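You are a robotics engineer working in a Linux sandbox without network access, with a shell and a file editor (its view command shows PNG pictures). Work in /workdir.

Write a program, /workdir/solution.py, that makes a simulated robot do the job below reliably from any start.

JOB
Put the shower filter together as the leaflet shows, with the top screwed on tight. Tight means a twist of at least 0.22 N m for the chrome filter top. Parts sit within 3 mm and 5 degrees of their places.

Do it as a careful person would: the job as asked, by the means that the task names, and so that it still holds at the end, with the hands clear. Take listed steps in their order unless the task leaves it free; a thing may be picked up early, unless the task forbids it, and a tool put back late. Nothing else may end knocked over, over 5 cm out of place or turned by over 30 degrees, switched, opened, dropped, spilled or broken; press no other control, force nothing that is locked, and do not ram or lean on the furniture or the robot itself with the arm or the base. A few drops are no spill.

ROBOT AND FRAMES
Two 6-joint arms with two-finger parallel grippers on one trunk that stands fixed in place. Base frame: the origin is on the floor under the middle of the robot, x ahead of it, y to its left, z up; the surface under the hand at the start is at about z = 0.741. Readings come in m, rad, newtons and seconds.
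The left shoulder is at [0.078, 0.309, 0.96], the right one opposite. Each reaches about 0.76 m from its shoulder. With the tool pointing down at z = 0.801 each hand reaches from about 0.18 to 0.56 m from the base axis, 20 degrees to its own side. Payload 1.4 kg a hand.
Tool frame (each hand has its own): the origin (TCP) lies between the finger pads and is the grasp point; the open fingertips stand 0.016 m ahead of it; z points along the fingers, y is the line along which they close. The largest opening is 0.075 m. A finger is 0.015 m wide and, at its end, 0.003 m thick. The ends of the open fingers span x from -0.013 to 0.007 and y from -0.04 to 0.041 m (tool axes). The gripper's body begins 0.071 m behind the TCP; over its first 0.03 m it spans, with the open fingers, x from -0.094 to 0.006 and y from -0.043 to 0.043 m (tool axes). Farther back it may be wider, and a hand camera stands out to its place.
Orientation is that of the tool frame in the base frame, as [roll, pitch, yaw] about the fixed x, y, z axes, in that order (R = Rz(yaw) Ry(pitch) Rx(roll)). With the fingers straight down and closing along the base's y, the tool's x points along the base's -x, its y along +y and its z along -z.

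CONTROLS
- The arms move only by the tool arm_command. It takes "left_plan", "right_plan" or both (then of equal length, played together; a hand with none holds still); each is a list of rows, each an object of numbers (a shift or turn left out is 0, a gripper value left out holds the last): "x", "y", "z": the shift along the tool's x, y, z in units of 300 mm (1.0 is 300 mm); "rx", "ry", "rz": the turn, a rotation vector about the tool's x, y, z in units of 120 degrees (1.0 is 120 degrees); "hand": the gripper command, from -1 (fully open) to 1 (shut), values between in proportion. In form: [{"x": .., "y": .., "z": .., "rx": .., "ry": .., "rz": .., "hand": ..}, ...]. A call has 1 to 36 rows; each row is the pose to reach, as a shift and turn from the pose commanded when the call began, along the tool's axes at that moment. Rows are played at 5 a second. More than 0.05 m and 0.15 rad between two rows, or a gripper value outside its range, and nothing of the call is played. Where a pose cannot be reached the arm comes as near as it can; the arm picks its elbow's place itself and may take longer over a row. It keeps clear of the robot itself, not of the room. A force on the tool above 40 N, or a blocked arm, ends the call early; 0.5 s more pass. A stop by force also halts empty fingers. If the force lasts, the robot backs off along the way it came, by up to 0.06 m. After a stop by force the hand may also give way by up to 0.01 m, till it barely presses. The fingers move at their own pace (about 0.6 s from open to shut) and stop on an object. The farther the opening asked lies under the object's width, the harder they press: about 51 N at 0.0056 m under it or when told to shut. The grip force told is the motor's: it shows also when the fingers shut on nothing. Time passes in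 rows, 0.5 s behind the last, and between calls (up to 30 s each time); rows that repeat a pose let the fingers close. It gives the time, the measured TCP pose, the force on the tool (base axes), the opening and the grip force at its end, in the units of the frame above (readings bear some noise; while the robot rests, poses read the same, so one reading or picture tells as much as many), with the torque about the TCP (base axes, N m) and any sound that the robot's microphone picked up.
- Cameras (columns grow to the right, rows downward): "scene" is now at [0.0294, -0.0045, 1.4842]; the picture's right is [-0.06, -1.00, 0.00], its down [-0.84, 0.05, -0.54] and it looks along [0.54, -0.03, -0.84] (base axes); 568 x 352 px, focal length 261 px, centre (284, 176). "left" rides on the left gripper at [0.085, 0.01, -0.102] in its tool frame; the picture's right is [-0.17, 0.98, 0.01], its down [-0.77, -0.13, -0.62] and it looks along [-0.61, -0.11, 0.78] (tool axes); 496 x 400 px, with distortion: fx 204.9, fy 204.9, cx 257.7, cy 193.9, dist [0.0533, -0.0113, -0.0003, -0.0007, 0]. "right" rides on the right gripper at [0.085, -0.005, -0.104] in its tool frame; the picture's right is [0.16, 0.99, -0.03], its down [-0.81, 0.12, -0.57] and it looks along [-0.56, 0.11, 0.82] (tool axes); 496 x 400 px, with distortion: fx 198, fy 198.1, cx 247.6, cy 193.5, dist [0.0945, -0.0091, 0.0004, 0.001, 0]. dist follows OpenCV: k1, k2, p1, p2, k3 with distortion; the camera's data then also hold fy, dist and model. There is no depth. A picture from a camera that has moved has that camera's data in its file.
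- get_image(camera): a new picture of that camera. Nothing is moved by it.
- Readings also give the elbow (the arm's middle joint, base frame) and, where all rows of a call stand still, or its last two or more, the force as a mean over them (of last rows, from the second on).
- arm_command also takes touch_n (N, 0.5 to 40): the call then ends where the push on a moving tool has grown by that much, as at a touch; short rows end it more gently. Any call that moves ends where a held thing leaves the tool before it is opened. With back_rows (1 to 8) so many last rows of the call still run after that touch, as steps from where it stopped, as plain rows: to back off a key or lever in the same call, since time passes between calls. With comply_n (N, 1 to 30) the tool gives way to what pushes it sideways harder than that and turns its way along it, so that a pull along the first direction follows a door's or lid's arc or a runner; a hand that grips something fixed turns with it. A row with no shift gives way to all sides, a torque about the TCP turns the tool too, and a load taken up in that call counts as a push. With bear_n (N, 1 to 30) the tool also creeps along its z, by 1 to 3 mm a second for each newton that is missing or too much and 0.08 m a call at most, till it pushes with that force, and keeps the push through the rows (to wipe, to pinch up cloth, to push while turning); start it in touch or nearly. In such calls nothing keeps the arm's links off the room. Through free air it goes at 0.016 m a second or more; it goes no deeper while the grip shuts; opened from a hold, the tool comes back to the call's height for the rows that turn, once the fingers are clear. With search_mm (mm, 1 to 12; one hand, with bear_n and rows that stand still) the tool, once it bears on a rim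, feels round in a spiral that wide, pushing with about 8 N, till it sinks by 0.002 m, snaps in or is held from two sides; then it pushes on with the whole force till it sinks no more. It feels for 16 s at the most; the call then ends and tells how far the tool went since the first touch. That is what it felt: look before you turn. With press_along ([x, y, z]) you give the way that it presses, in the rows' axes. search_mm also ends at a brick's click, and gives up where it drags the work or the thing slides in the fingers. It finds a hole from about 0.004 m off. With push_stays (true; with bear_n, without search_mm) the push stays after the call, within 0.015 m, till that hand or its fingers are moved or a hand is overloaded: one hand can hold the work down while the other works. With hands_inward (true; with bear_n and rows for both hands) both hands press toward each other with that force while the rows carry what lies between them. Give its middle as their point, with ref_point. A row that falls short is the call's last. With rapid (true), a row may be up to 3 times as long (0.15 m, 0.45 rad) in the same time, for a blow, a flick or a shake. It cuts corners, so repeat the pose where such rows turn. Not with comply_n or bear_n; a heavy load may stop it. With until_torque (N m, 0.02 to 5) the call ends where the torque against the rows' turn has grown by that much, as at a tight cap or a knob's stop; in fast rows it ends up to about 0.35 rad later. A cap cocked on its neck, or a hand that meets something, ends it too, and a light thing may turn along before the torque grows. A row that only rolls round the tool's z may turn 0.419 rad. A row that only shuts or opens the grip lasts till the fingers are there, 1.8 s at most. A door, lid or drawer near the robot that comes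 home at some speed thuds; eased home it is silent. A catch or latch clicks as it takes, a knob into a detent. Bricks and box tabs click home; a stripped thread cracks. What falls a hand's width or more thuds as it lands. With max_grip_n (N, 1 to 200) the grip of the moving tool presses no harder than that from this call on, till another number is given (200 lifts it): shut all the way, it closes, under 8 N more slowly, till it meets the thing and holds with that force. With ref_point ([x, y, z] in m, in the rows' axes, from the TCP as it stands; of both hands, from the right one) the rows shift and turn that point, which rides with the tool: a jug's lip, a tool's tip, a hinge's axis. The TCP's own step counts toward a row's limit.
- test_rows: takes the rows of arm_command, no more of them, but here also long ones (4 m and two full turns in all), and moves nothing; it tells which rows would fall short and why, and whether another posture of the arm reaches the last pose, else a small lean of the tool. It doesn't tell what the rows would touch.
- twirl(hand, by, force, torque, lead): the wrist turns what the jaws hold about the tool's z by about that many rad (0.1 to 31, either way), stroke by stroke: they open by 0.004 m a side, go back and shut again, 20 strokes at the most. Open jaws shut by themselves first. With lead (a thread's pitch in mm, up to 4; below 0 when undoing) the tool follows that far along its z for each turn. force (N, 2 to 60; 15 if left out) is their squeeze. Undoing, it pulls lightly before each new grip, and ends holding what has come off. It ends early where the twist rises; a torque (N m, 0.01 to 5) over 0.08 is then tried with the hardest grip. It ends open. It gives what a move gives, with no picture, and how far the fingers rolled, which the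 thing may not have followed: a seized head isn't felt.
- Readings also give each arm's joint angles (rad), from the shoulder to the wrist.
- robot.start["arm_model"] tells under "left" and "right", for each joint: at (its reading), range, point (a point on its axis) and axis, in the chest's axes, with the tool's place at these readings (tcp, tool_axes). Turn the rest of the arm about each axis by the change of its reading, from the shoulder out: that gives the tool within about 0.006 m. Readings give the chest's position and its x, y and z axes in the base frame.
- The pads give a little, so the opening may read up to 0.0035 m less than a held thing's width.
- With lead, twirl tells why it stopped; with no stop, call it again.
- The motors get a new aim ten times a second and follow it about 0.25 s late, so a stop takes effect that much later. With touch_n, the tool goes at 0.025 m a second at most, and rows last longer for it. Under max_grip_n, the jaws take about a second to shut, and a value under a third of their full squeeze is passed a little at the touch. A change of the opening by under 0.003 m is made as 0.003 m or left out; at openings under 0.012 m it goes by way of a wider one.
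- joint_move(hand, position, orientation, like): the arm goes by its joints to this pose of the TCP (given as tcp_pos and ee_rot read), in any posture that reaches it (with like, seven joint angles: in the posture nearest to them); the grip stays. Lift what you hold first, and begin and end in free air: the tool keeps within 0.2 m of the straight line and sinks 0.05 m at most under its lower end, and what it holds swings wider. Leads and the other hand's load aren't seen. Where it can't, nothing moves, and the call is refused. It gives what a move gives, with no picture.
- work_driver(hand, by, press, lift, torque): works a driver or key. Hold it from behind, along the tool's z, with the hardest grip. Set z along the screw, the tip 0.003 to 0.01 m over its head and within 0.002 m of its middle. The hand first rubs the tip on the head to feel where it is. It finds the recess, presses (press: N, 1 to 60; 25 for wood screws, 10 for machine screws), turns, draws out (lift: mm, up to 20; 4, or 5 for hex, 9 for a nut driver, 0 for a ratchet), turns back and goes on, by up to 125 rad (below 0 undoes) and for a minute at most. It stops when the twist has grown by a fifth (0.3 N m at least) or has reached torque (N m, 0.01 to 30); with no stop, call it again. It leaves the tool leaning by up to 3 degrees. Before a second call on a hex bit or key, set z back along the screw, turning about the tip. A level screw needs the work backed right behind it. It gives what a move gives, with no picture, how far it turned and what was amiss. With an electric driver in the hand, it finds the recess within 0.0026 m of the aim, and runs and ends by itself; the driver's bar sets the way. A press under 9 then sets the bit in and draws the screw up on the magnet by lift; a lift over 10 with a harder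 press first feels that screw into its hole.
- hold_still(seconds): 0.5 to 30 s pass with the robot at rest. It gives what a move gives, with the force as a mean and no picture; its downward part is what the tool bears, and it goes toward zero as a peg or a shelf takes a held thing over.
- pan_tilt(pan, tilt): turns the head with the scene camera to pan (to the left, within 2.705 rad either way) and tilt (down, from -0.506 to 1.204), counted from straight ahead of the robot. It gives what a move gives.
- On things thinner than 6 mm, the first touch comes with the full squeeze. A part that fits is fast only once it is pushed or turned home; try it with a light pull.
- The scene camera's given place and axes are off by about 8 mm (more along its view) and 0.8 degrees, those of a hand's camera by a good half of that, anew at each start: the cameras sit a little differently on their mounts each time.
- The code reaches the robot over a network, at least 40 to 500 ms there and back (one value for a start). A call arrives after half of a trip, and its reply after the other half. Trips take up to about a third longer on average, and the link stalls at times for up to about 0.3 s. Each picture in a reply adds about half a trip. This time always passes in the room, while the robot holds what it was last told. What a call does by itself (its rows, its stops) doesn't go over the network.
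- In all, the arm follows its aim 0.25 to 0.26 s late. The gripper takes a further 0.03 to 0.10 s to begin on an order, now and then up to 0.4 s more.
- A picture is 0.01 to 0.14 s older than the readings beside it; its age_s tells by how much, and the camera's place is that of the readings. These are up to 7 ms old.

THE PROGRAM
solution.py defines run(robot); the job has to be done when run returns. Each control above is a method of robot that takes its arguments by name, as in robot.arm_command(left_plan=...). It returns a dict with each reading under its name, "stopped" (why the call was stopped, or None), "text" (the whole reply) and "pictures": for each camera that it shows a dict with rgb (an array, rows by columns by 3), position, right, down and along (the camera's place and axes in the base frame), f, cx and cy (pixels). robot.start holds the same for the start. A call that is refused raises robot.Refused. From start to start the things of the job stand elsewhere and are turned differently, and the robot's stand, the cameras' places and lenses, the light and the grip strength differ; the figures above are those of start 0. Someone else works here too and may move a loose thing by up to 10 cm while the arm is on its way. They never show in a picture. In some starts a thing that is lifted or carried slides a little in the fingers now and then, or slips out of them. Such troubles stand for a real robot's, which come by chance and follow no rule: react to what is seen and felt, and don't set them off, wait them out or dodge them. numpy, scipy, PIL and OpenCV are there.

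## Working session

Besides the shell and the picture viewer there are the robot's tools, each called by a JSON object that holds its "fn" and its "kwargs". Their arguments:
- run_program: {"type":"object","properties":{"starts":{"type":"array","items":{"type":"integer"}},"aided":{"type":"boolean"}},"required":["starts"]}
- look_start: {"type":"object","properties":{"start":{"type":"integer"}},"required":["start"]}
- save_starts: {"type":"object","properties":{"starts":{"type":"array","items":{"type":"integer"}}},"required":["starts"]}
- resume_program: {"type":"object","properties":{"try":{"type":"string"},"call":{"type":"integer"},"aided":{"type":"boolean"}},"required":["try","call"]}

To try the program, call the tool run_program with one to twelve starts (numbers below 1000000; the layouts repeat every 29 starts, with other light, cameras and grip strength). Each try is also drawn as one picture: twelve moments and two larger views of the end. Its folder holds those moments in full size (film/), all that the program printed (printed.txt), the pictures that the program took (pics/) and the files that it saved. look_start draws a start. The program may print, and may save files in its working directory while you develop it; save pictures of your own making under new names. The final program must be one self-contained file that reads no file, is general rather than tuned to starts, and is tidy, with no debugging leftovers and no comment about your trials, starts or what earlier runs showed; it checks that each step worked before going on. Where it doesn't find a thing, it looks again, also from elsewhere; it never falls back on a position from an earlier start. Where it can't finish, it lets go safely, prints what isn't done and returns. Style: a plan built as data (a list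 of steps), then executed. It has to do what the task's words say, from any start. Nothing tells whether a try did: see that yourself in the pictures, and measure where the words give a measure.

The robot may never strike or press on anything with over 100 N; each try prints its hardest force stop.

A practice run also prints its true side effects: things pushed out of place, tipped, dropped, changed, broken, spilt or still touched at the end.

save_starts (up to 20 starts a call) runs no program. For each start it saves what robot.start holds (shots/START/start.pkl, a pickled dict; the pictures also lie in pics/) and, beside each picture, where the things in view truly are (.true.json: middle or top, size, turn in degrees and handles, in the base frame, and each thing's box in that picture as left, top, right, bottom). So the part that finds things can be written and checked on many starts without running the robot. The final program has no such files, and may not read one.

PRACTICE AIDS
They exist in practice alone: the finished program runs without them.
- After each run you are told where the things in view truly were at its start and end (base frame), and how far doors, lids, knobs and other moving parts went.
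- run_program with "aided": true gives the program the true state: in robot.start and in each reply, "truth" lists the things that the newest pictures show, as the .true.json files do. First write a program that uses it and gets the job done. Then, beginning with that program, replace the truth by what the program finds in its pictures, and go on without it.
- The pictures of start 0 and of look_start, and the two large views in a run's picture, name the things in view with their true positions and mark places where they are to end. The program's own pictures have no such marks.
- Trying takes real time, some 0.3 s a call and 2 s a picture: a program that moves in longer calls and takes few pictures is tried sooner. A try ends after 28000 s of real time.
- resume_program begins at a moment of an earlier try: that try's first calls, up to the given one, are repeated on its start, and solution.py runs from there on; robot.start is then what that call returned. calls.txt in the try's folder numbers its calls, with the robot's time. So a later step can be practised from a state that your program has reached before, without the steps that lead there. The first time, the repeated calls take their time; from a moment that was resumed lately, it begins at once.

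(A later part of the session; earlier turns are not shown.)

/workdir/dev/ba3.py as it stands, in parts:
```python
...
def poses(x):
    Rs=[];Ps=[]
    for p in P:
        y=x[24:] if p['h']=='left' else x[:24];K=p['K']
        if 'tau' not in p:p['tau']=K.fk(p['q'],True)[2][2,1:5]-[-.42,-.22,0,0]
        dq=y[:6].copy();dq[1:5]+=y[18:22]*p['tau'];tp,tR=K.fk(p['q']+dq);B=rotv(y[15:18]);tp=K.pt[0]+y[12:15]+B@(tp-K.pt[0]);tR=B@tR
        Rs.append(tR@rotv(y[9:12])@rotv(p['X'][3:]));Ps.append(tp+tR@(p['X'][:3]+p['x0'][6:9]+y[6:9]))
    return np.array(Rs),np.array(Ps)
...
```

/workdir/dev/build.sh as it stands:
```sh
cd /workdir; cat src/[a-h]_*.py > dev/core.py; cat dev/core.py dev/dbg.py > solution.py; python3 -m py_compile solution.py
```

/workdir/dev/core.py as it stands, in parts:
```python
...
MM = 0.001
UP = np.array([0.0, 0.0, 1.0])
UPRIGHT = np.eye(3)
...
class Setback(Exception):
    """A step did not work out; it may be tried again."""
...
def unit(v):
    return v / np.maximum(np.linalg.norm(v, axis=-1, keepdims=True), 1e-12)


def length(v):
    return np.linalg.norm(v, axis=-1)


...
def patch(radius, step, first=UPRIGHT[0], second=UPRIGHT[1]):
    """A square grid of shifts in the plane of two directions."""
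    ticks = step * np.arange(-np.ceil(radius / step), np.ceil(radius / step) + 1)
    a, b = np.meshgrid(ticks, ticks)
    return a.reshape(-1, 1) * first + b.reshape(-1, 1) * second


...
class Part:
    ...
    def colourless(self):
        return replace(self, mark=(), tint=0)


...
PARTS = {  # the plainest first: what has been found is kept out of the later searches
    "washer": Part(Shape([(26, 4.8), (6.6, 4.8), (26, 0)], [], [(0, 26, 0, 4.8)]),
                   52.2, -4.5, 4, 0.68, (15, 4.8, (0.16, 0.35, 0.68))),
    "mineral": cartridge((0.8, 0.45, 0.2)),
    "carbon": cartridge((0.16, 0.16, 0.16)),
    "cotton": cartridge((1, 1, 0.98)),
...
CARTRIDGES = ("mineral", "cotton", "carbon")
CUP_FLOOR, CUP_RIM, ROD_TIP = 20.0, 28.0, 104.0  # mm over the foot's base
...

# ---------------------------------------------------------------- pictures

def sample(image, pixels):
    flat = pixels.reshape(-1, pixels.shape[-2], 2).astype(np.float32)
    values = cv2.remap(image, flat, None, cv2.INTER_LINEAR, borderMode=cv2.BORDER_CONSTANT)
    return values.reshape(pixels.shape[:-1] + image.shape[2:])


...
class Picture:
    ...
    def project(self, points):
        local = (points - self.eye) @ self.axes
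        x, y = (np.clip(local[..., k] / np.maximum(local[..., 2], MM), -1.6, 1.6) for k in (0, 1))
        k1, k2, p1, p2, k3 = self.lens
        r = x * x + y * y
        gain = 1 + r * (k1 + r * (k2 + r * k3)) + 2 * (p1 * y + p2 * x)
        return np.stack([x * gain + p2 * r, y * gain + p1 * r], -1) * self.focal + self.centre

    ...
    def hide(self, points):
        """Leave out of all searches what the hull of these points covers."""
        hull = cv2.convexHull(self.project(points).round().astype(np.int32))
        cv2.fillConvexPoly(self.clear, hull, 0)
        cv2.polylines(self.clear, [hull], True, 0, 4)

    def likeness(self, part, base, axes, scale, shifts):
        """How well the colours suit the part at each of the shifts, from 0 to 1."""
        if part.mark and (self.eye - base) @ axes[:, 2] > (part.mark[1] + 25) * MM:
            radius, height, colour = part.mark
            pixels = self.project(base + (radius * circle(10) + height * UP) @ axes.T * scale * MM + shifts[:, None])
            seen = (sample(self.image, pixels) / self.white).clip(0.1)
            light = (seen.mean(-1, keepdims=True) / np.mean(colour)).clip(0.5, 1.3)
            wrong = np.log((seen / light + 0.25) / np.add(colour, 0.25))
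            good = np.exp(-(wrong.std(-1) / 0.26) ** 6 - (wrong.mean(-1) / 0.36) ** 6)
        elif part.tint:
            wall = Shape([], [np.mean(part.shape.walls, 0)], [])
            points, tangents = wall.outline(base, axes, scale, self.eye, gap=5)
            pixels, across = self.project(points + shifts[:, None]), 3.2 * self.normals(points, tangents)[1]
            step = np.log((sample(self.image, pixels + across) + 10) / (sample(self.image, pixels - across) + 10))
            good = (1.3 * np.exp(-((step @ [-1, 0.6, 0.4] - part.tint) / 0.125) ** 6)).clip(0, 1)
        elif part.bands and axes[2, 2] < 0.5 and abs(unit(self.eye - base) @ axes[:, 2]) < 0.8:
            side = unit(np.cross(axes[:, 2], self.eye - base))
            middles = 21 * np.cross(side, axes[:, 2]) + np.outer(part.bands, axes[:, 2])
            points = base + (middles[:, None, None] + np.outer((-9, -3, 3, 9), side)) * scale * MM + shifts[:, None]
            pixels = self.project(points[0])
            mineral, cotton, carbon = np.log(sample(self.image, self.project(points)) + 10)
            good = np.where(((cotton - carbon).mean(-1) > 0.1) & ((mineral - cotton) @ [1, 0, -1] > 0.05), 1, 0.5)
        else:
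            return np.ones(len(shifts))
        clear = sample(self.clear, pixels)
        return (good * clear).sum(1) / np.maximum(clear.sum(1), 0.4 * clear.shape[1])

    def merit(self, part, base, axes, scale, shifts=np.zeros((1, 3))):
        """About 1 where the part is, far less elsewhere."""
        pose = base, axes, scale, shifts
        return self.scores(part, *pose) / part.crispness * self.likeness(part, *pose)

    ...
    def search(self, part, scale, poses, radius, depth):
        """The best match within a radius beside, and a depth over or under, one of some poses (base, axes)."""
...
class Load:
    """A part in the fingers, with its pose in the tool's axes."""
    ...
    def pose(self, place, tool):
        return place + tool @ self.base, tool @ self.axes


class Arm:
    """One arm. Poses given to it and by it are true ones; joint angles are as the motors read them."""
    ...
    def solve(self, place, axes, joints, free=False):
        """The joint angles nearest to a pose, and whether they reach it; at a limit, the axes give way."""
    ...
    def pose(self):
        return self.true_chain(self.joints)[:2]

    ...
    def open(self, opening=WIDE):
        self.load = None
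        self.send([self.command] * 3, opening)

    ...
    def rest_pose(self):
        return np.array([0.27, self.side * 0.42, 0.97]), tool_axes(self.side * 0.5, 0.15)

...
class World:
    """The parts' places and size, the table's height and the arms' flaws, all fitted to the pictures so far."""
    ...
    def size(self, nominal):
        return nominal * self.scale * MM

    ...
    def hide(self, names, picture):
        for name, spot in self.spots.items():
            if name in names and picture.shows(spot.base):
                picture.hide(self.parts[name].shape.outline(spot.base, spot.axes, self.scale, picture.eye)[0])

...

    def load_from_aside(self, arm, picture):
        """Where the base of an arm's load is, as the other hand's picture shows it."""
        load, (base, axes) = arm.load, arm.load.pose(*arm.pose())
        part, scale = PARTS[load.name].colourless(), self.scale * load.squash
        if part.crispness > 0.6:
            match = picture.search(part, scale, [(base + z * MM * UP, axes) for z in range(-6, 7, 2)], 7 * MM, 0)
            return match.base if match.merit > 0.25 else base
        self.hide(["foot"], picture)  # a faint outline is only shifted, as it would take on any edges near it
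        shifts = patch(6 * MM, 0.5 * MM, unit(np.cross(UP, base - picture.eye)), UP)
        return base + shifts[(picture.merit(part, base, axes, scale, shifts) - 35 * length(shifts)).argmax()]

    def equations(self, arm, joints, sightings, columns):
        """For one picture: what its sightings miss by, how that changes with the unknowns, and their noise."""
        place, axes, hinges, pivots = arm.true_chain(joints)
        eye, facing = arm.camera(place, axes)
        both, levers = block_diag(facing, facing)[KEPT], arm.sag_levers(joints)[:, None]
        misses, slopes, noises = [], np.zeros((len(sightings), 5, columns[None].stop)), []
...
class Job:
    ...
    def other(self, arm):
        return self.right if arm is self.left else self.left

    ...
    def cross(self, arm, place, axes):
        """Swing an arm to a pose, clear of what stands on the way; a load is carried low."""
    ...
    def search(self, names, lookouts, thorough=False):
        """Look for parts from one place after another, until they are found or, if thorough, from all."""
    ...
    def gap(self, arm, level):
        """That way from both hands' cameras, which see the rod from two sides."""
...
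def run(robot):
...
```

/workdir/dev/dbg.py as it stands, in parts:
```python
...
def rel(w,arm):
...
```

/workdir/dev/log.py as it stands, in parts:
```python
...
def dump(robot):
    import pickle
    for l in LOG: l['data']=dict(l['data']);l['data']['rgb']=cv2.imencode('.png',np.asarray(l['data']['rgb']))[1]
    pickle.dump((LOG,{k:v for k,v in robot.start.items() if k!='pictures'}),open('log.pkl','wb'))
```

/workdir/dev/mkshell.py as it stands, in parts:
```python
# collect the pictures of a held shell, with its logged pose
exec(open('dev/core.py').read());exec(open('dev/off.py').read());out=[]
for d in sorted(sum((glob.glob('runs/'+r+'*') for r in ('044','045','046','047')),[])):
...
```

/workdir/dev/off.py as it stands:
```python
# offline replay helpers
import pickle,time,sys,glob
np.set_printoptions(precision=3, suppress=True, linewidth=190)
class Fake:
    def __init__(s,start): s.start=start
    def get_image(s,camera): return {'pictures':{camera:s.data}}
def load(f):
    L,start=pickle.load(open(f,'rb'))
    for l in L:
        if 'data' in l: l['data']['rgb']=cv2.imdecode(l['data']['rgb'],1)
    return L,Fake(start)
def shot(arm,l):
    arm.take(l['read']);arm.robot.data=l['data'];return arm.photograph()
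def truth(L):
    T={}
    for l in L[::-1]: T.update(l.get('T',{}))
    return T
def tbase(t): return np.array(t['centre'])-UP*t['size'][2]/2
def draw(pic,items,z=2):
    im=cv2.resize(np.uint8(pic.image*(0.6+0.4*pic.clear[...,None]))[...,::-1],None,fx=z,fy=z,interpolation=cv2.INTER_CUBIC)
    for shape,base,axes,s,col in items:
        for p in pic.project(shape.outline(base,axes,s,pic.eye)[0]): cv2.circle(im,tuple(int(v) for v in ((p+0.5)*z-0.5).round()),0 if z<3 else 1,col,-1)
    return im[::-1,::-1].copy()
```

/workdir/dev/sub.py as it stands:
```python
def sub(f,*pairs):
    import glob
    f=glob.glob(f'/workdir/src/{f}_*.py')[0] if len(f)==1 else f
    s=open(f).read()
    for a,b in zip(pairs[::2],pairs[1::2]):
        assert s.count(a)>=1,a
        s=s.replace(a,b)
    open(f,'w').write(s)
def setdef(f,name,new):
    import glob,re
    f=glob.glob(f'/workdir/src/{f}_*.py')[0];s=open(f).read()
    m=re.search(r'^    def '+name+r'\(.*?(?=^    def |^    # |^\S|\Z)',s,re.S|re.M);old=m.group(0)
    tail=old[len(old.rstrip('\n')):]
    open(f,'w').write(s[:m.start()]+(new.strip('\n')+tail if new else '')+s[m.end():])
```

```bash
cd /workdir && export OMP_NUM_THREADS=1; cat > dev/replay.py <<'EOF'
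# replay.py RUN_S LASTPIC [SLIP_AFTER_PIC..]: feed an unaided try's pictures to the program
exec(open('dev/core.py').read());exec(open('dev/off.py').read());import json;np.set_printoptions(precision=1)
tag=sys.argv[1];files=[f for f in sorted(glob.glob('runs/'+tag.replace('_','_start')+'/pics/*.png')) if 0<int(f.split('/')[-1][:3])<=int(sys.argv[2])];slips=set(map(int,sys.argv[3:]));T=[]
class Rb(Fake):
    Refused=OSError;n=0
    def pan_tilt(s,**k): pass
    def get_image(s,camera):
        if not files or camera not in files[0]: raise SystemExit(print('stop at',s.n,camera))
        f=files.pop(0);s.n=int(f.split('/')[-1][:3]);d=json.load(open(f[:-3]+'json'));d['rgb']=cv2.imread(f)[...,::-1].copy();return {'pictures':{camera:d}}
rb=Rb(pickle.load(open(f'shots/{tag[4:]}/start.pkl','rb')))
def send(a,poses,opening=None,**k):
    for p in poses[::3]+poses[-1:]: a.joints=a.solve(*p,a.joints)[0]
    a.command=poses[-1]
    if opening: a.opening=opening
    if a.load and rb.n in slips: slips.discard(rb.n);a.load=None;raise Setback('slipped')
Arm.send=send;Arm.reset=lambda a:send(a,[a.rest_pose()])
Job.grip=lambda j,a,w,s:setattr(a,'opening',j.world.size(w)*0.985)
_a=World.load_from_aside
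def aside(w,arm,p):
    b,ax=arm.load.pose(*arm.pose());r=_a(w,arm,p);sh=PARTS[arm.load.name].shape;u,v=(p.project(b)*6).astype(int)
    T.append(draw(p,[(sh,r,ax,w.scale*arm.load.squash,(0,0,255))],6)[::-1,::-1][v-110:v+110,u-170:u+170].copy());cv2.putText(T[-1],str(rb.n),(3,20),0,.7,(0,0,255),2);return r
World.load_from_aside=aside
def thread(j,arm):
    while len(files)>1 and j.other(arm).hand in files[1]: print(rb.n,-j.gap(arm,ROD_TIP)*1000,'l%d'%(arm.load.lean*57.3),end='; ')
    raise SystemExit
Job.thread=thread
try: run(rb)
finally: T+=[T[0]*0]*(-len(T)%4);cv2.imwrite(f'view/{tag}.png',np.vstack([np.hstack(T[i:i+4]) for i in range(0,len(T),4)]))
EOF
python3 dev/replay.py 053_1027 118 & python3 dev/replay.py 053_1043 132 56 > /tmp/o; wait; echo; cat /tmp/o; python3 -c "
import cv2,numpy as np
cv2.imwrite('view/a.png',np.vstack([cv2.imread('view/053_1027.png'),cv2.imread('view/053_1043.png')]))"
```

```text
89 [-2.1  0.5 18. ] l19; 94 [-2.6  2.9  7.3] l19; 97 [0.1 2.4 6.4] l19; 101 [ 2.4 -1.1  7.1] l19; 104 [-0.4 -1.   4.9] l19; 108 [0.  1.2 5.5] l18; 111 [-0.1  0.2  5.1] l18; 114 [ 9.4 11.5 -7.1] l18; 
stand the foot where both hands reach it: the foot is no longer where it was
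stand the foot where both hands reach it: slipped
117 [ 1.4 -0.4 11.5] l15; 122 [-1.2  5.9  3.3] l18; 125 [-0.6  0.4  4. ] l18; 128 [0.5 2.2 2.2] l18; 
```

View /workdir/view/a.png

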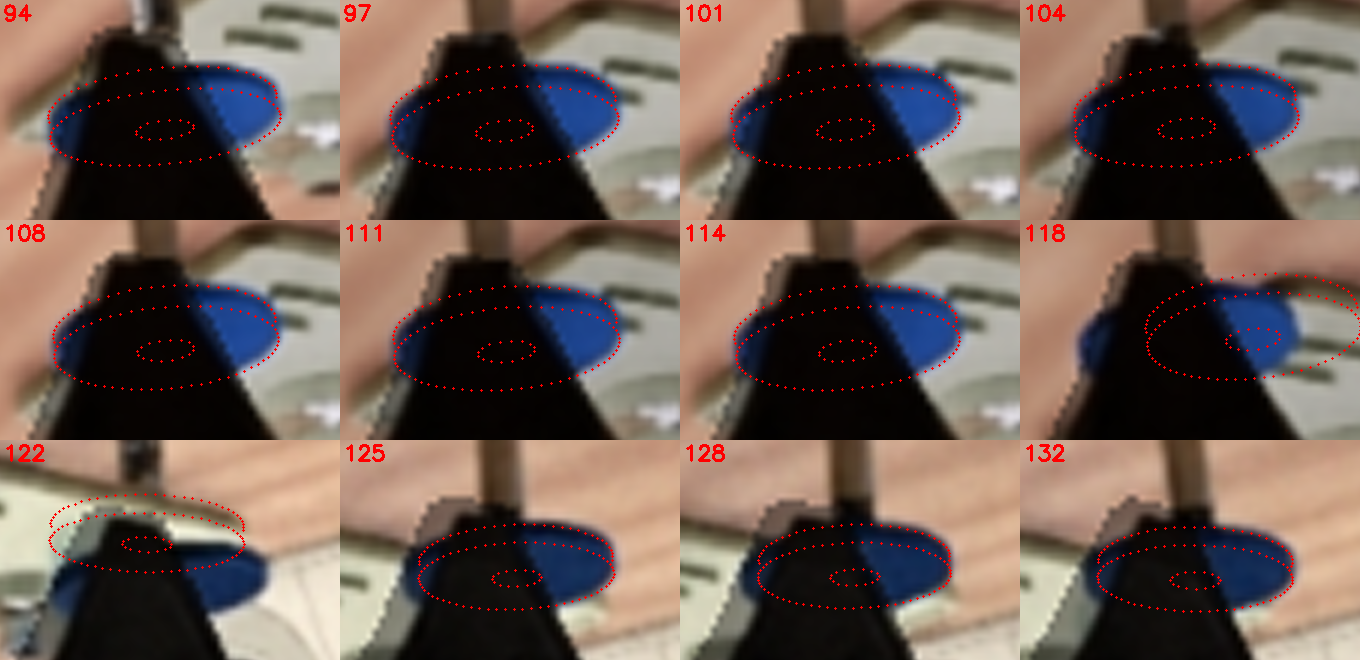

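```bash
cd /workdir && export OMP_NUM_THREADS=1; python3 - <<'EOF'
exec(open('/workdir/dev/sub.py').read())
setdef('f','load_from_aside','''
    def load_from_aside(self, arm, picture):
        """Where the base of an arm's load is, as the other hand's picture shows it."""
        load, (base, axes) = arm.load, arm.load.pose(*arm.pose())
        part, across = PARTS[load.name].colourless(), unit(np.cross(UP, base - picture.eye))
        if load.name == "washer":  # a finger hides most of its outline
            shifts, disc = patch(12 * MM, 0.4 * MM, across, UP), patch(26, 2.5) + part.shape.height / 2 * UP
            points = base + self.size(disc[length(disc) < part.shape.radius + 1]) @ axes.T
            return base + shifts[sample(picture.blueness(), picture.project(points + shifts[:, None])).sum(1).argmax()]
        if part.crispness > 0.6:
            match = picture.search(part, self.scale, [(base + z * MM * UP, axes) for z in range(-6, 7, 2)], 7 * MM, 0)
            return match.base if match.merit > 0.25 else base
        self.hide(["foot"], picture)  # a faint outline is only shifted, as it would take on any edges near it
        shifts = patch(6 * MM, 0.5 * MM, across, UP)
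        return base + shifts[(picture.merit(part, base, axes, self.scale, shifts) - 35 * length(shifts)).argmax()]
''')
sub('c','''    def likeness(self''','''    def blueness(self):
        """1 where the picture is deep blue, 0 where it is as dark as a finger, and -1 elsewhere."""
        red, _, blue = np.moveaxis(self.image / self.white, -1, 0)
        return np.float32((4 * (blue - red) / (blue + red + 0.12) - 0.3).clip(0, 1) - (4 * red - 0.9).clip(0, 1))

    def likeness(self''')
EOF
sh dev/build.sh; cat > dev/mkaside.py <<'EOF'
exec(open('dev/core.py').read());exec(open('dev/off.py').read());out=[]
for d in sorted(sum((glob.glob('runs/'+r+'*') for r in ('044','045','046','047','055')),[])):
    L,rb=load(d+'/log.pkl');c={}
    for k,l in zip(L,L[1:]):
        F=l.get('fits',[]);K=k.get('fits',[])
        if len(F)>1 and K and k['cam']!=l['cam'] and l['n']==k['n']+1 and K[0]['name']==F[-1]['name'] in('washer',)+CARTRIDGES:
            n=K[0]['name'];ft=[f for f in F if f['name'] in('foot','stack')]
            if ft and {n,'foot'}<=l['seen']|k['seen']: c.setdefault(n,[]).append((l['data'],ft[0],F[-1],l['T'][n],l['T']['foot'],K[0]['axes']))
    for n in c: out.append((d[5:],n,c[n][:2]+c[n][-2:]))
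pickle.dump(out,open('dev/asides.pkl','wb'))
EOF
python3 dev/mkaside.py; cat > dev/taside.py <<'EOF'
exec(open('dev/core.py').read());exec(open('dev/off.py').read());rng=np.random.default_rng(0);np.set_printoptions(precision=1);E={}
class A: pose=lambda s:(np.zeros(3),UPRIGHT)
for tag,n,C in pickle.load(open('dev/asides.pkl','rb')):
    for data,ft,old,t,tf,ax in C:
        if tf['tilt']: continue
        p=Picture(data);p.eye,p.axes,p.white=ft['eye'],ft['cam'],ft['white'];rel=np.subtract(t['centre'],tbase(tf))-UP*PARTS[n].shape.height/2*MM;b=ft['base']+rel*[1,1,0]+rel[2]*ft['axes'][:,2]
        ac=unit(np.cross(UP,b-p.eye));J=np.array([p.project(b+MM*e)-p.project(b) for e in(ac,UP)]).T;err=lambda x:np.linalg.solve(J,p.project(x)-p.project(b))
        a=A();a.load=Load(n,0,b+rng.uniform(-3,3,3)*MM,ax,*a.pose());w=World(());w.scale=ft['scale']
        o=p.eye+p.axes@old['cam'].T@(old['base']-old['eye'])
        E.setdefault(n,[]).append(np.r_[err(o),err(w.load_from_aside(a,p)) if n=='washer' else [0,0]])
for n,e in E.items(): e=np.array(e);print(n,len(e),'mean',e.mean(0),'sd',e.std(0),'min',e.min(0),'max',e.max(0))
EOF
python3 dev/taside.py; python3 dev/replay.py 053_1027 118 & python3 dev/replay.py 053_1043 132 56 > /tmp/o; wait; echo; tail -1 /tmp/o
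```

```text
washer 128 mean [0.4 2.3 0.8 1.5] sd [1.6 2.3 0.8 2.2] min [-1.6 -3.4 -1.9 -2.6] max [16.1 10.   3.2  9.2]
mineral 128 mean [0.2 0.6 0.  0. ] sd [0.5 1.5 0.  0. ] min [-1.1 -2.5  0.   0. ] max [1.5 5.4 0.  0. ]
cotton 120 mean [ 0.4 -0.   0.   0. ] sd [0.7 1.6 0.  0. ] min [-1.4 -8.2  0.   0. ] max [1.9 4.5 0.  0. ]
carbon 120 mean [0.3 0.8 0.  0. ] sd [0.6 1.4 0.  0. ] min [-1.1 -1.2  0.   0. ] max [1.6 4.8 0.  0. ]
89 [-1.9  0.7 17.2] l19; 94 [-2.1  3.5  6.8] l19; 97 [0.8 3.3 5.9] l19; 101 [ 3.1 -0.1  6.4] l19; 104 [0.4 0.1 3.8] l19; 108 [1.  2.4 4.7] l18; 111 [0.6 1.  4.3] l18; 114 [ 1.   0.3 -8.1] l18; 
117 [ 3.5  2.2 22.6] l15; 122 [-1.8  5.2  2.4] l18; 125 [-1.2 -0.4  3.5] l18; 128 [-0.7  0.6  1.8] l18; 
```

```bash
cd /workdir && ls && wc -l src/*.py && awk 'length>120' src/*.py | head; ls runs | tail -20
```

```text
__pycache__
dev
pics
runs
shots
solution.py
src
start0
view
   78 src/a_head.py
   97 src/b_parts.py
  170 src/c_picture.py
   35 src/d_leaflet.py
  318 src/e_arm.py
  279 src/f_world.py
  539 src/g_job.py
   43 src/h_run.py
 1559 total
052_start1023
052_start1024
052_start1037
052_start1038
053_start1025
053_start1026
053_start1027
053_start1028
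053_start1033
053_start1034
053_start1035
053_start1036
053_start1039
053_start1040
053_start1041
053_start1043
055_start1018
055_start1027
055_start1041
055_start1043
```

```bash
cd /workdir && cat src/a_*.py src/b_*.py src/c_*.py
```

```text
"""Put the shower filter together as the leaflet shows and screw its top on tight.

The head camera reads the order of the cartridges from the leaflet. The hand cameras find the parts
by their outlines, and each sighting also refines a model of how the arms differ from their readings.
The foot is stood where both hands reach it, and the parts are threaded on while both hands' cameras watch.
The top is run down on the table, then tightened while the other hand holds the foot.
A part that slips or is moved is sought again, first where the head camera sees a change on the table.
"""
import itertools
from contextlib import suppress
from dataclasses import dataclass, replace

import cv2
import numpy as np
from scipy.linalg import block_diag
from scipy.spatial.distance import cdist
from scipy.spatial.transform import Rotation

MM = 0.001
UP = np.array([0.0, 0.0, 1.0])
UPRIGHT = np.eye(3)
NOMINAL_TABLE = 0.741


class Setback(Exception):
    """A step did not work out; it may be tried again."""


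# ---------------------------------------------------------------- geometry

def unit(v):
    return v / np.maximum(np.linalg.norm(v, axis=-1, keepdims=True), 1e-12)


def length(v):
    return np.linalg.norm(v, axis=-1)


def turn(vector):
    return cv2.Rodrigues(np.array(vector, float))[0]


def turn_vector(matrix):
    return Rotation.from_matrix(matrix).as_rotvec()


def frame(axes):
    """The rotation nearest to three rounded axes."""
    u, _, v = np.linalg.svd(np.array(axes, float).T)
    return u @ v


def levelling(axis):
    """The rotation vector that stands this axis upright."""
    return unit(np.cross(axis, UP)) * np.arccos(np.clip(axis[2], -1, 1))


def tilt_of(axes):
    return length(levelling(axes[:, 2]))


def tool_axes(heading, lean=0.0, roll=0.0):
    """Fingers down, leaning toward the heading and closing across it, then rolled."""
    return turn(heading * UP) @ turn([0, -lean, 0]) @ np.diag([-1.0, 1.0, -1.0]) @ turn(roll * UP)


def circle(count):
    angle = np.arange(count) * 2 * np.pi / count
    return np.c_[np.cos(angle), np.sin(angle), np.zeros(count)]


def patch(radius, step, first=UPRIGHT[0], second=UPRIGHT[1]):
    """A square grid of shifts in the plane of two directions."""
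    ticks = step * np.arange(-np.ceil(radius / step), np.ceil(radius / step) + 1)
    a, b = np.meshgrid(ticks, ticks)
    return a.reshape(-1, 1) * first + b.reshape(-1, 1) * second


# ---------------------------------------------------------------- the parts

FOOTING = 22  # mm: no part stands on less than this radius


@dataclass
class Shape:
    """A round body, in mm at nominal size, with its base at height 0."""
    rings: list   # edges: (radius, height)
    walls: list   # cylinders seen in silhouette: (radius, bottom, top)
    solids: list  # tubes that hide what is behind them: (bore, radius, bottom, top)

    @property
    def radius(self):
        return max(r for r, _ in self.rings)

    @property
    def height(self):
        return max(z for _, z in self.rings)

    @property
    def hull(self):
        return np.vstack([r * circle(8) + z * UP for r, z in self.rings + [(FOOTING, 0)]])

    def drop(self, tilt):
        """How far its lowest point is under its base at this tilt."""
        return (self.hull @ [np.sin(tilt), 0, -np.cos(tilt)]).max()

    def carrying(self, other, level):
        return Shape(self.rings + [(r, z + level) for r, z in other.rings],
                     self.walls + [(r, a + level, b + level) for r, a, b in other.walls],
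                     self.solids + [(i, r, a + level, b + level) for i, r, a, b in other.solids])

    def outline(self, base, axes, scale, eye, gap=2.5):
        """Points and tangents of the edges that show from the eye."""
        eye = (eye - base) @ axes / (scale * MM)
        points, tangents = [], []
        for radius, z in self.rings:
            around = circle(max(12, int(2 * np.pi * radius / gap)))
            points.append(radius * around + z * UP)
            tangents.append(np.cross(UP, around))
        for (radius, bottom, top), side in itertools.product(self.walls, (1, -1)):
            angle = np.arctan2(eye[1], eye[0]) + side * np.arccos(min(1, radius / length(eye[:2])))
            z = np.arange(bottom + gap / 2, top, gap)[:, None]
            points.append(radius * turn(angle * UP)[:, 0] + z * UP)
            tangents.append(np.ones_like(z) * side * UP)
        points, tangents = np.vstack(points), np.vstack(tangents)
        ray, shown = eye - points, np.ones(len(points), bool)
        closest = -(points * ray)[:, :2].sum(1) / length(ray[:, :2]) ** 2
        for bore, radius, bottom, top in self.solids:
            enter, leave = np.sort((np.array([[bottom + 0.3], [top - 0.3]]) - points[:, 2]) / ray[:, 2], 0).clip(0)
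            off_axis = [length((points + t[:, None] * ray)[:, :2]) for t in (closest.clip(enter, leave), enter, leave)]
            shown &= (leave <= enter) | (off_axis[0] > radius - 0.3) | (np.maximum(*off_axis[1:]) < bore)
        return base + points[shown] @ axes.T * scale * MM, tangents[shown] @ axes.T


@dataclass
class Part:
    shape: Shape
    width: float       # between the fingers, mm
    fingertips: float  # their height over the part's base, mm
    squeeze: float     # N
    crispness: float   # how well its outline scores when it is in plain view
    mark: tuple = ()   # a ring of one colour on it: radius, height, shares of white
    tint: float = 0    # of clear plastic: the share of red that it takes out of what lies behind it
    bands: tuple = ()  # of the whole filter: the heights of the three cartridges' middles
    most_tilt: int = 90  # degrees: beyond this it can't lie, or looks the same as with less
    tumbled: bool = False  # sought in any stance

    def colourless(self):
        return replace(self, mark=(), tint=0)


def cartridge(colour):
    shape = Shape([(22.2, 21.3), (6.3, 21.3), (22.2, 0)], [(22.2, 0, 21.3)], [(0, 22.2, 0, 21.3)])
    return Part(shape, 44.4, 7, 14, 0.68, (14, 21.3, colour))


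PARTS = {  # the plainest first: what has been found is kept out of the later searches
    "washer": Part(Shape([(26, 4.8), (6.6, 4.8), (26, 0)], [], [(0, 26, 0, 4.8)]),
                   52.2, -4.5, 4, 0.68, (15, 4.8, (0.16, 0.35, 0.68))),
    "mineral": cartridge((0.8, 0.45, 0.2)),
    "carbon": cartridge((0.16, 0.16, 0.16)),
    "cotton": cartridge((1, 1, 0.98)),
    "foot": Part(Shape([(30, 28), (30, 17), (4.7, 104), (5.5, 92)], [(30, 17, 28), (5.5, 26, 103)],
                       [(27.5, 30, 17, 28), (0, 30, 17, 20), (0, 5.5, 20, 103)]), 11, 62, 40, 0.48, most_tilt=110),
    "top": Part(Shape([(9.25, 39), (14, 39), (29.2, 17), (29.5, 0), (27.3, 0), (5.5, 5.5)], [(29.5, 0, 17)],
                      [(27.6, 29.2, 0, 17), (0, 29.2, 5.5, 17), (0, 20, 17, 22), (0, 13.8, 17, 39)]),
                59, 5, 25, 0.45, (5, 39, (0.2, 0.2, 0.2)), most_tilt=180),
    "shell": Part(Shape([(26.5, 66), (24, 66), (26.5, 0), (24, 0)], [(26.5, 0, 66), (24, 0, 66)], []),
                  52.5, 18, 25, 0.27, tint=0.15),
}
CARTRIDGES = ("mineral", "cotton", "carbon")
CUP_FLOOR, CUP_RIM, ROD_TIP = 20.0, 28.0, 104.0  # mm over the foot's base
TOP_LOOSE, TOP_HOME = 92.0, 85.5                 # the top's base at the thread's start and end


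# ---------------------------------------------------------------- pictures

def sample(image, pixels):
    flat = pixels.reshape(-1, pixels.shape[-2], 2).astype(np.float32)
    values = cv2.remap(image, flat, None, cv2.INTER_LINEAR, borderMode=cv2.BORDER_CONSTANT)
    return values.reshape(pixels.shape[:-1] + image.shape[2:])


@dataclass
class Match:
    """A shape's pose as fitted to a picture."""
    base: np.ndarray
    axes: np.ndarray
    spread: np.ndarray  # covariance of the shift of its base and of its turn
    shown: float        # share of the outline that is in view
    merit: float


class Picture:
    def __init__(self, data):
        self.image = cv2.GaussianBlur(np.asarray(data["rgb"], np.float32), (0, 0), 0.6)
        self.focal = np.array([data["f"], data.get("fy", data["f"])])
        self.centre = np.array([data["cx"], data["cy"]]) - 0.5
        self.lens = np.array(data.get("dist", np.zeros(5)), float)
        self.eye = np.array(data["position"], float)
        self.axes = frame([data["right"], data["down"], data["along"]])
        self.white = np.percentile(self.image, 97, axis=(0, 1))
        self.clear = np.pad(np.ones(np.array(self.image.shape[:2]) - 6, np.float32), 3)
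        gx, gy = (cv2.Sobel(self.image, cv2.CV_32F, *order) / 8 for order in ((1, 0), (0, 1)))
        xx, yy, xy = (gx * gx).mean(2), (gy * gy).mean(2), (gx * gy).mean(2)
        level = xx + yy + 25 + 0.5 * cv2.GaussianBlur(xx + yy, (0, 0), 2)
        self.edges = np.dstack([xx - yy, 2 * xy]) / level[..., None]

    def project(self, points):
        local = (points - self.eye) @ self.axes
        x, y = (np.clip(local[..., k] / np.maximum(local[..., 2], MM), -1.6, 1.6) for k in (0, 1))
        k1, k2, p1, p2, k3 = self.lens
        r = x * x + y * y
        gain = 1 + r * (k1 + r * (k2 + r * k3)) + 2 * (p1 * y + p2 * x)
        return np.stack([x * gain + p2 * r, y * gain + p1 * r], -1) * self.focal + self.centre

    def shows(self, point):
        return length(point - self.eye) < 0.55 and (abs(self.project(point) - self.centre) < self.centre + 15).all()

    def normals(self, points, tangents):
        pixels = self.project(points)
        return pixels, unit(self.project(points + 0.1 * MM * tangents) - pixels)[:, ::-1] * [1, -1]

    def hide(self, points):
        """Leave out of all searches what the hull of these points covers."""
        hull = cv2.convexHull(self.project(points).round().astype(np.int32))
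        cv2.fillConvexPoly(self.clear, hull, 0)
        cv2.polylines(self.clear, [hull], True, 0, 4)

    def blueness(self):
        """1 where the picture is deep blue, 0 where it is as dark as a finger, and -1 elsewhere."""
        red, _, blue = np.moveaxis(self.image / self.white, -1, 0)
        return np.float32((4 * (blue - red) / (blue + red + 0.12) - 0.3).clip(0, 1) - (4 * red - 0.9).clip(0, 1))

    def likeness(self, part, base, axes, scale, shifts):
        """How well the colours suit the part at each of the shifts, from 0 to 1."""
        if part.mark and (self.eye - base) @ axes[:, 2] > (part.mark[1] + 25) * MM:
            radius, height, colour = part.mark
            pixels = self.project(base + (radius * circle(10) + height * UP) @ axes.T * scale * MM + shifts[:, None])
            seen = (sample(self.image, pixels) / self.white).clip(0.1)
            light = (seen.mean(-1, keepdims=True) / np.mean(colour)).clip(0.5, 1.3)
            wrong = np.log((seen / light + 0.25) / np.add(colour, 0.25))
            good = np.exp(-(wrong.std(-1) / 0.26) ** 6 - (wrong.mean(-1) / 0.36) ** 6)
        elif part.tint:
            wall = Shape([], [np.mean(part.shape.walls, 0)], [])
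            points, tangents = wall.outline(base, axes, scale, self.eye, gap=5)
            pixels, across = self.project(points + shifts[:, None]), 3.2 * self.normals(points, tangents)[1]
            step = np.log((sample(self.image, pixels + across) + 10) / (sample(self.image, pixels - across) + 10))
            good = (1.3 * np.exp(-((step @ [-1, 0.6, 0.4] - part.tint) / 0.125) ** 6)).clip(0, 1)
        elif part.bands and axes[2, 2] < 0.5 and abs(unit(self.eye - base) @ axes[:, 2]) < 0.8:
            side = unit(np.cross(axes[:, 2], self.eye - base))
            middles = 21 * np.cross(side, axes[:, 2]) + np.outer(part.bands, axes[:, 2])
            points = base + (middles[:, None, None] + np.outer((-9, -3, 3, 9), side)) * scale * MM + shifts[:, None]
            pixels = self.project(points[0])
            mineral, cotton, carbon = np.log(sample(self.image, self.project(points)) + 10)
            good = np.where(((cotton - carbon).mean(-1) > 0.1) & ((mineral - cotton) @ [1, 0, -1] > 0.05), 1, 0.5)
        else:
            return np.ones(len(shifts))
        clear = sample(self.clear, pixels)
        return (good * clear).sum(1) / np.maximum(clear.sum(1), 0.4 * clear.shape[1])

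    def merit(self, part, base, axes, scale, shifts=np.zeros((1, 3))):
        """About 1 where the part is, far less elsewhere."""
        pose = base, axes, scale, shifts
        return self.scores(part, *pose) / part.crispness * self.likeness(part, *pose)

    def scores(self, part, base, axes, scale, shifts):
        """How well the outline lies along edges at each of the shifts; where it runs double, it counts once."""
        points, tangents = part.shape.outline(base, axes, scale, self.eye, gap=4)
        x, y = self.normals(points, tangents)[1].T
        pattern = np.c_[x * x - y * y, 2 * x * y]
        if part.tumbled:  # rings that show edge-on would else suit any straight edge
            pattern -= pattern.mean(0)
        flat = unit(points - self.eye) * length(points - self.eye).mean()
        weight = 1 / np.exp(-(cdist(flat, flat) / (2.8 * MM)) ** 2).sum(1)
        pixels = self.project(points + shifts[:, None])
        along = np.einsum("spk,pk->sp", sample(self.edges, pixels), pattern)
        clear = sample(self.clear, pixels) * weight
        return (along * clear).sum(1) / np.maximum(clear.sum(1), 0.7 * weight.sum())

    def nearest_edges(self, pixels, normals, reach, shade=None):
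        """Offset along each normal to the nearest edge, and its weight; shade picks one kind of edge."""
        ticks = np.arange(-np.ceil(2 * reach) - 1, np.ceil(2 * reach) + 1.01, 0.5)
        line = pixels[:, None] + ticks[:, None] * normals[:, None]
        sideways = (normals[:, ::-1] * [1, -1])[:, None]
        profile = sum(sample(self.image, line + k * sideways) for k in (-1, 0, 1)) / 3
        step = profile[:, 2:] - profile[:, :-2]
        size = np.sqrt((step * step).mean(-1)) if shade is None else np.maximum(step @ shade, 0)
        before, here, after = size[:, :-2], size[:, 1:-1], size[:, 2:]
        ticks = ticks[2:-2]
        offset = ticks + 0.25 * (after - before) / np.maximum(2 * here - before - after, 1e-6)
        merit = ((here >= before) & (here > after)) * np.sqrt(here) * np.exp(-0.5 * (ticks / reach) ** 2)
        best = np.arange(len(pixels)), merit.argmax(1)
        found = merit[best] > 0
        return np.where(found, offset[best], 0), found * here[best] ** 2 / (here[best] ** 2 + 25)

    def fit_points(self, points, tangents, pivot, doubt, reaches, shade=None):
        """The shift and turn about the pivot that lay these points onto edges; the rows of doubt are likely ones."""
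        move, firmness = np.zeros(6), np.linalg.inv(doubt.T @ doubt)
        for reach in reaches:
            rotation = turn(move[3:])
            arms = (points - pivot) @ rotation.T
            moved = pivot + move[:3] + arms
            pixels, normals = self.normals(moved, tangents @ rotation.T)
            shown = sample(self.clear, pixels) > 0.9
            offset, weight = self.nearest_edges(pixels, normals, reach, shade)
            weight *= shown
            slope = np.stack([((self.project(moved + 1e-4 * e) - pixels) * normals).sum(1) / 1e-4 for e in UPRIGHT], 1)
            slope = np.c_[slope, np.cross(arms, slope)]
            miss = offset
            for tolerance in (1, 0.6, 0.4, 0.3):
                weighted = slope.T * weight / (1 + (miss / (tolerance * reach)) ** 2)
                spread = np.linalg.inv(weighted @ slope + firmness)
                change = spread @ (weighted @ offset - firmness @ move)
                miss = offset - slope @ change
            move += change
        return move, spread, shown.mean()

    def fit(self, part, base, axes, scale, doubt):
        """Fit a part whose outline lies within a few pixels of where this pose has it."""
        for reaches in ((2.5, 1.5), (1.2, 1)):
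            points, tangents = part.shape.outline(base, axes, scale, self.eye)
            move, spread, shown = self.fit_points(points, tangents, base, doubt, reaches)
            base, axes = base + move[:3], turn(move[3:]) @ axes
        return Match(base, axes, spread, shown, self.merit(part, base, axes, scale)[0])

    def best_fit(self, part, scale, leads, doubt=np.diag(np.repeat([0.015, 0.07], 3))):
        """The best that can be made of some leads: (merit, base, axes)."""
        leads = sorted(leads, key=lambda lead: -lead[0])[:4]
        return max((self.fit(part, base, axes, scale, doubt) for _, base, axes in leads), key=lambda m: m.merit)

    def search(self, part, scale, poses, radius, depth):
        """The best match within a radius beside, and a depth over or under, one of some poses (base, axes)."""
        leads = []
        for centre, axes in poses:
            ray = centre - self.eye
            shifts = patch(radius, 1.6 * length(ray) / self.focal[0])
            layers = round(depth / max(abs(ray[2]), 0.08) / 0.04)
            bases = [centre + ray * 0.04 * layer for layer in range(-layers, layers + 1)]
            merits = np.array([self.merit(part, base, axes, scale, shifts) for base in bases])
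            layer, shift = np.unravel_index(merits.argmax(), merits.shape)
            leads.append((merits.max(), bases[layer] + shifts[shift], axes))
        return self.best_fit(part, scale, leads)
```

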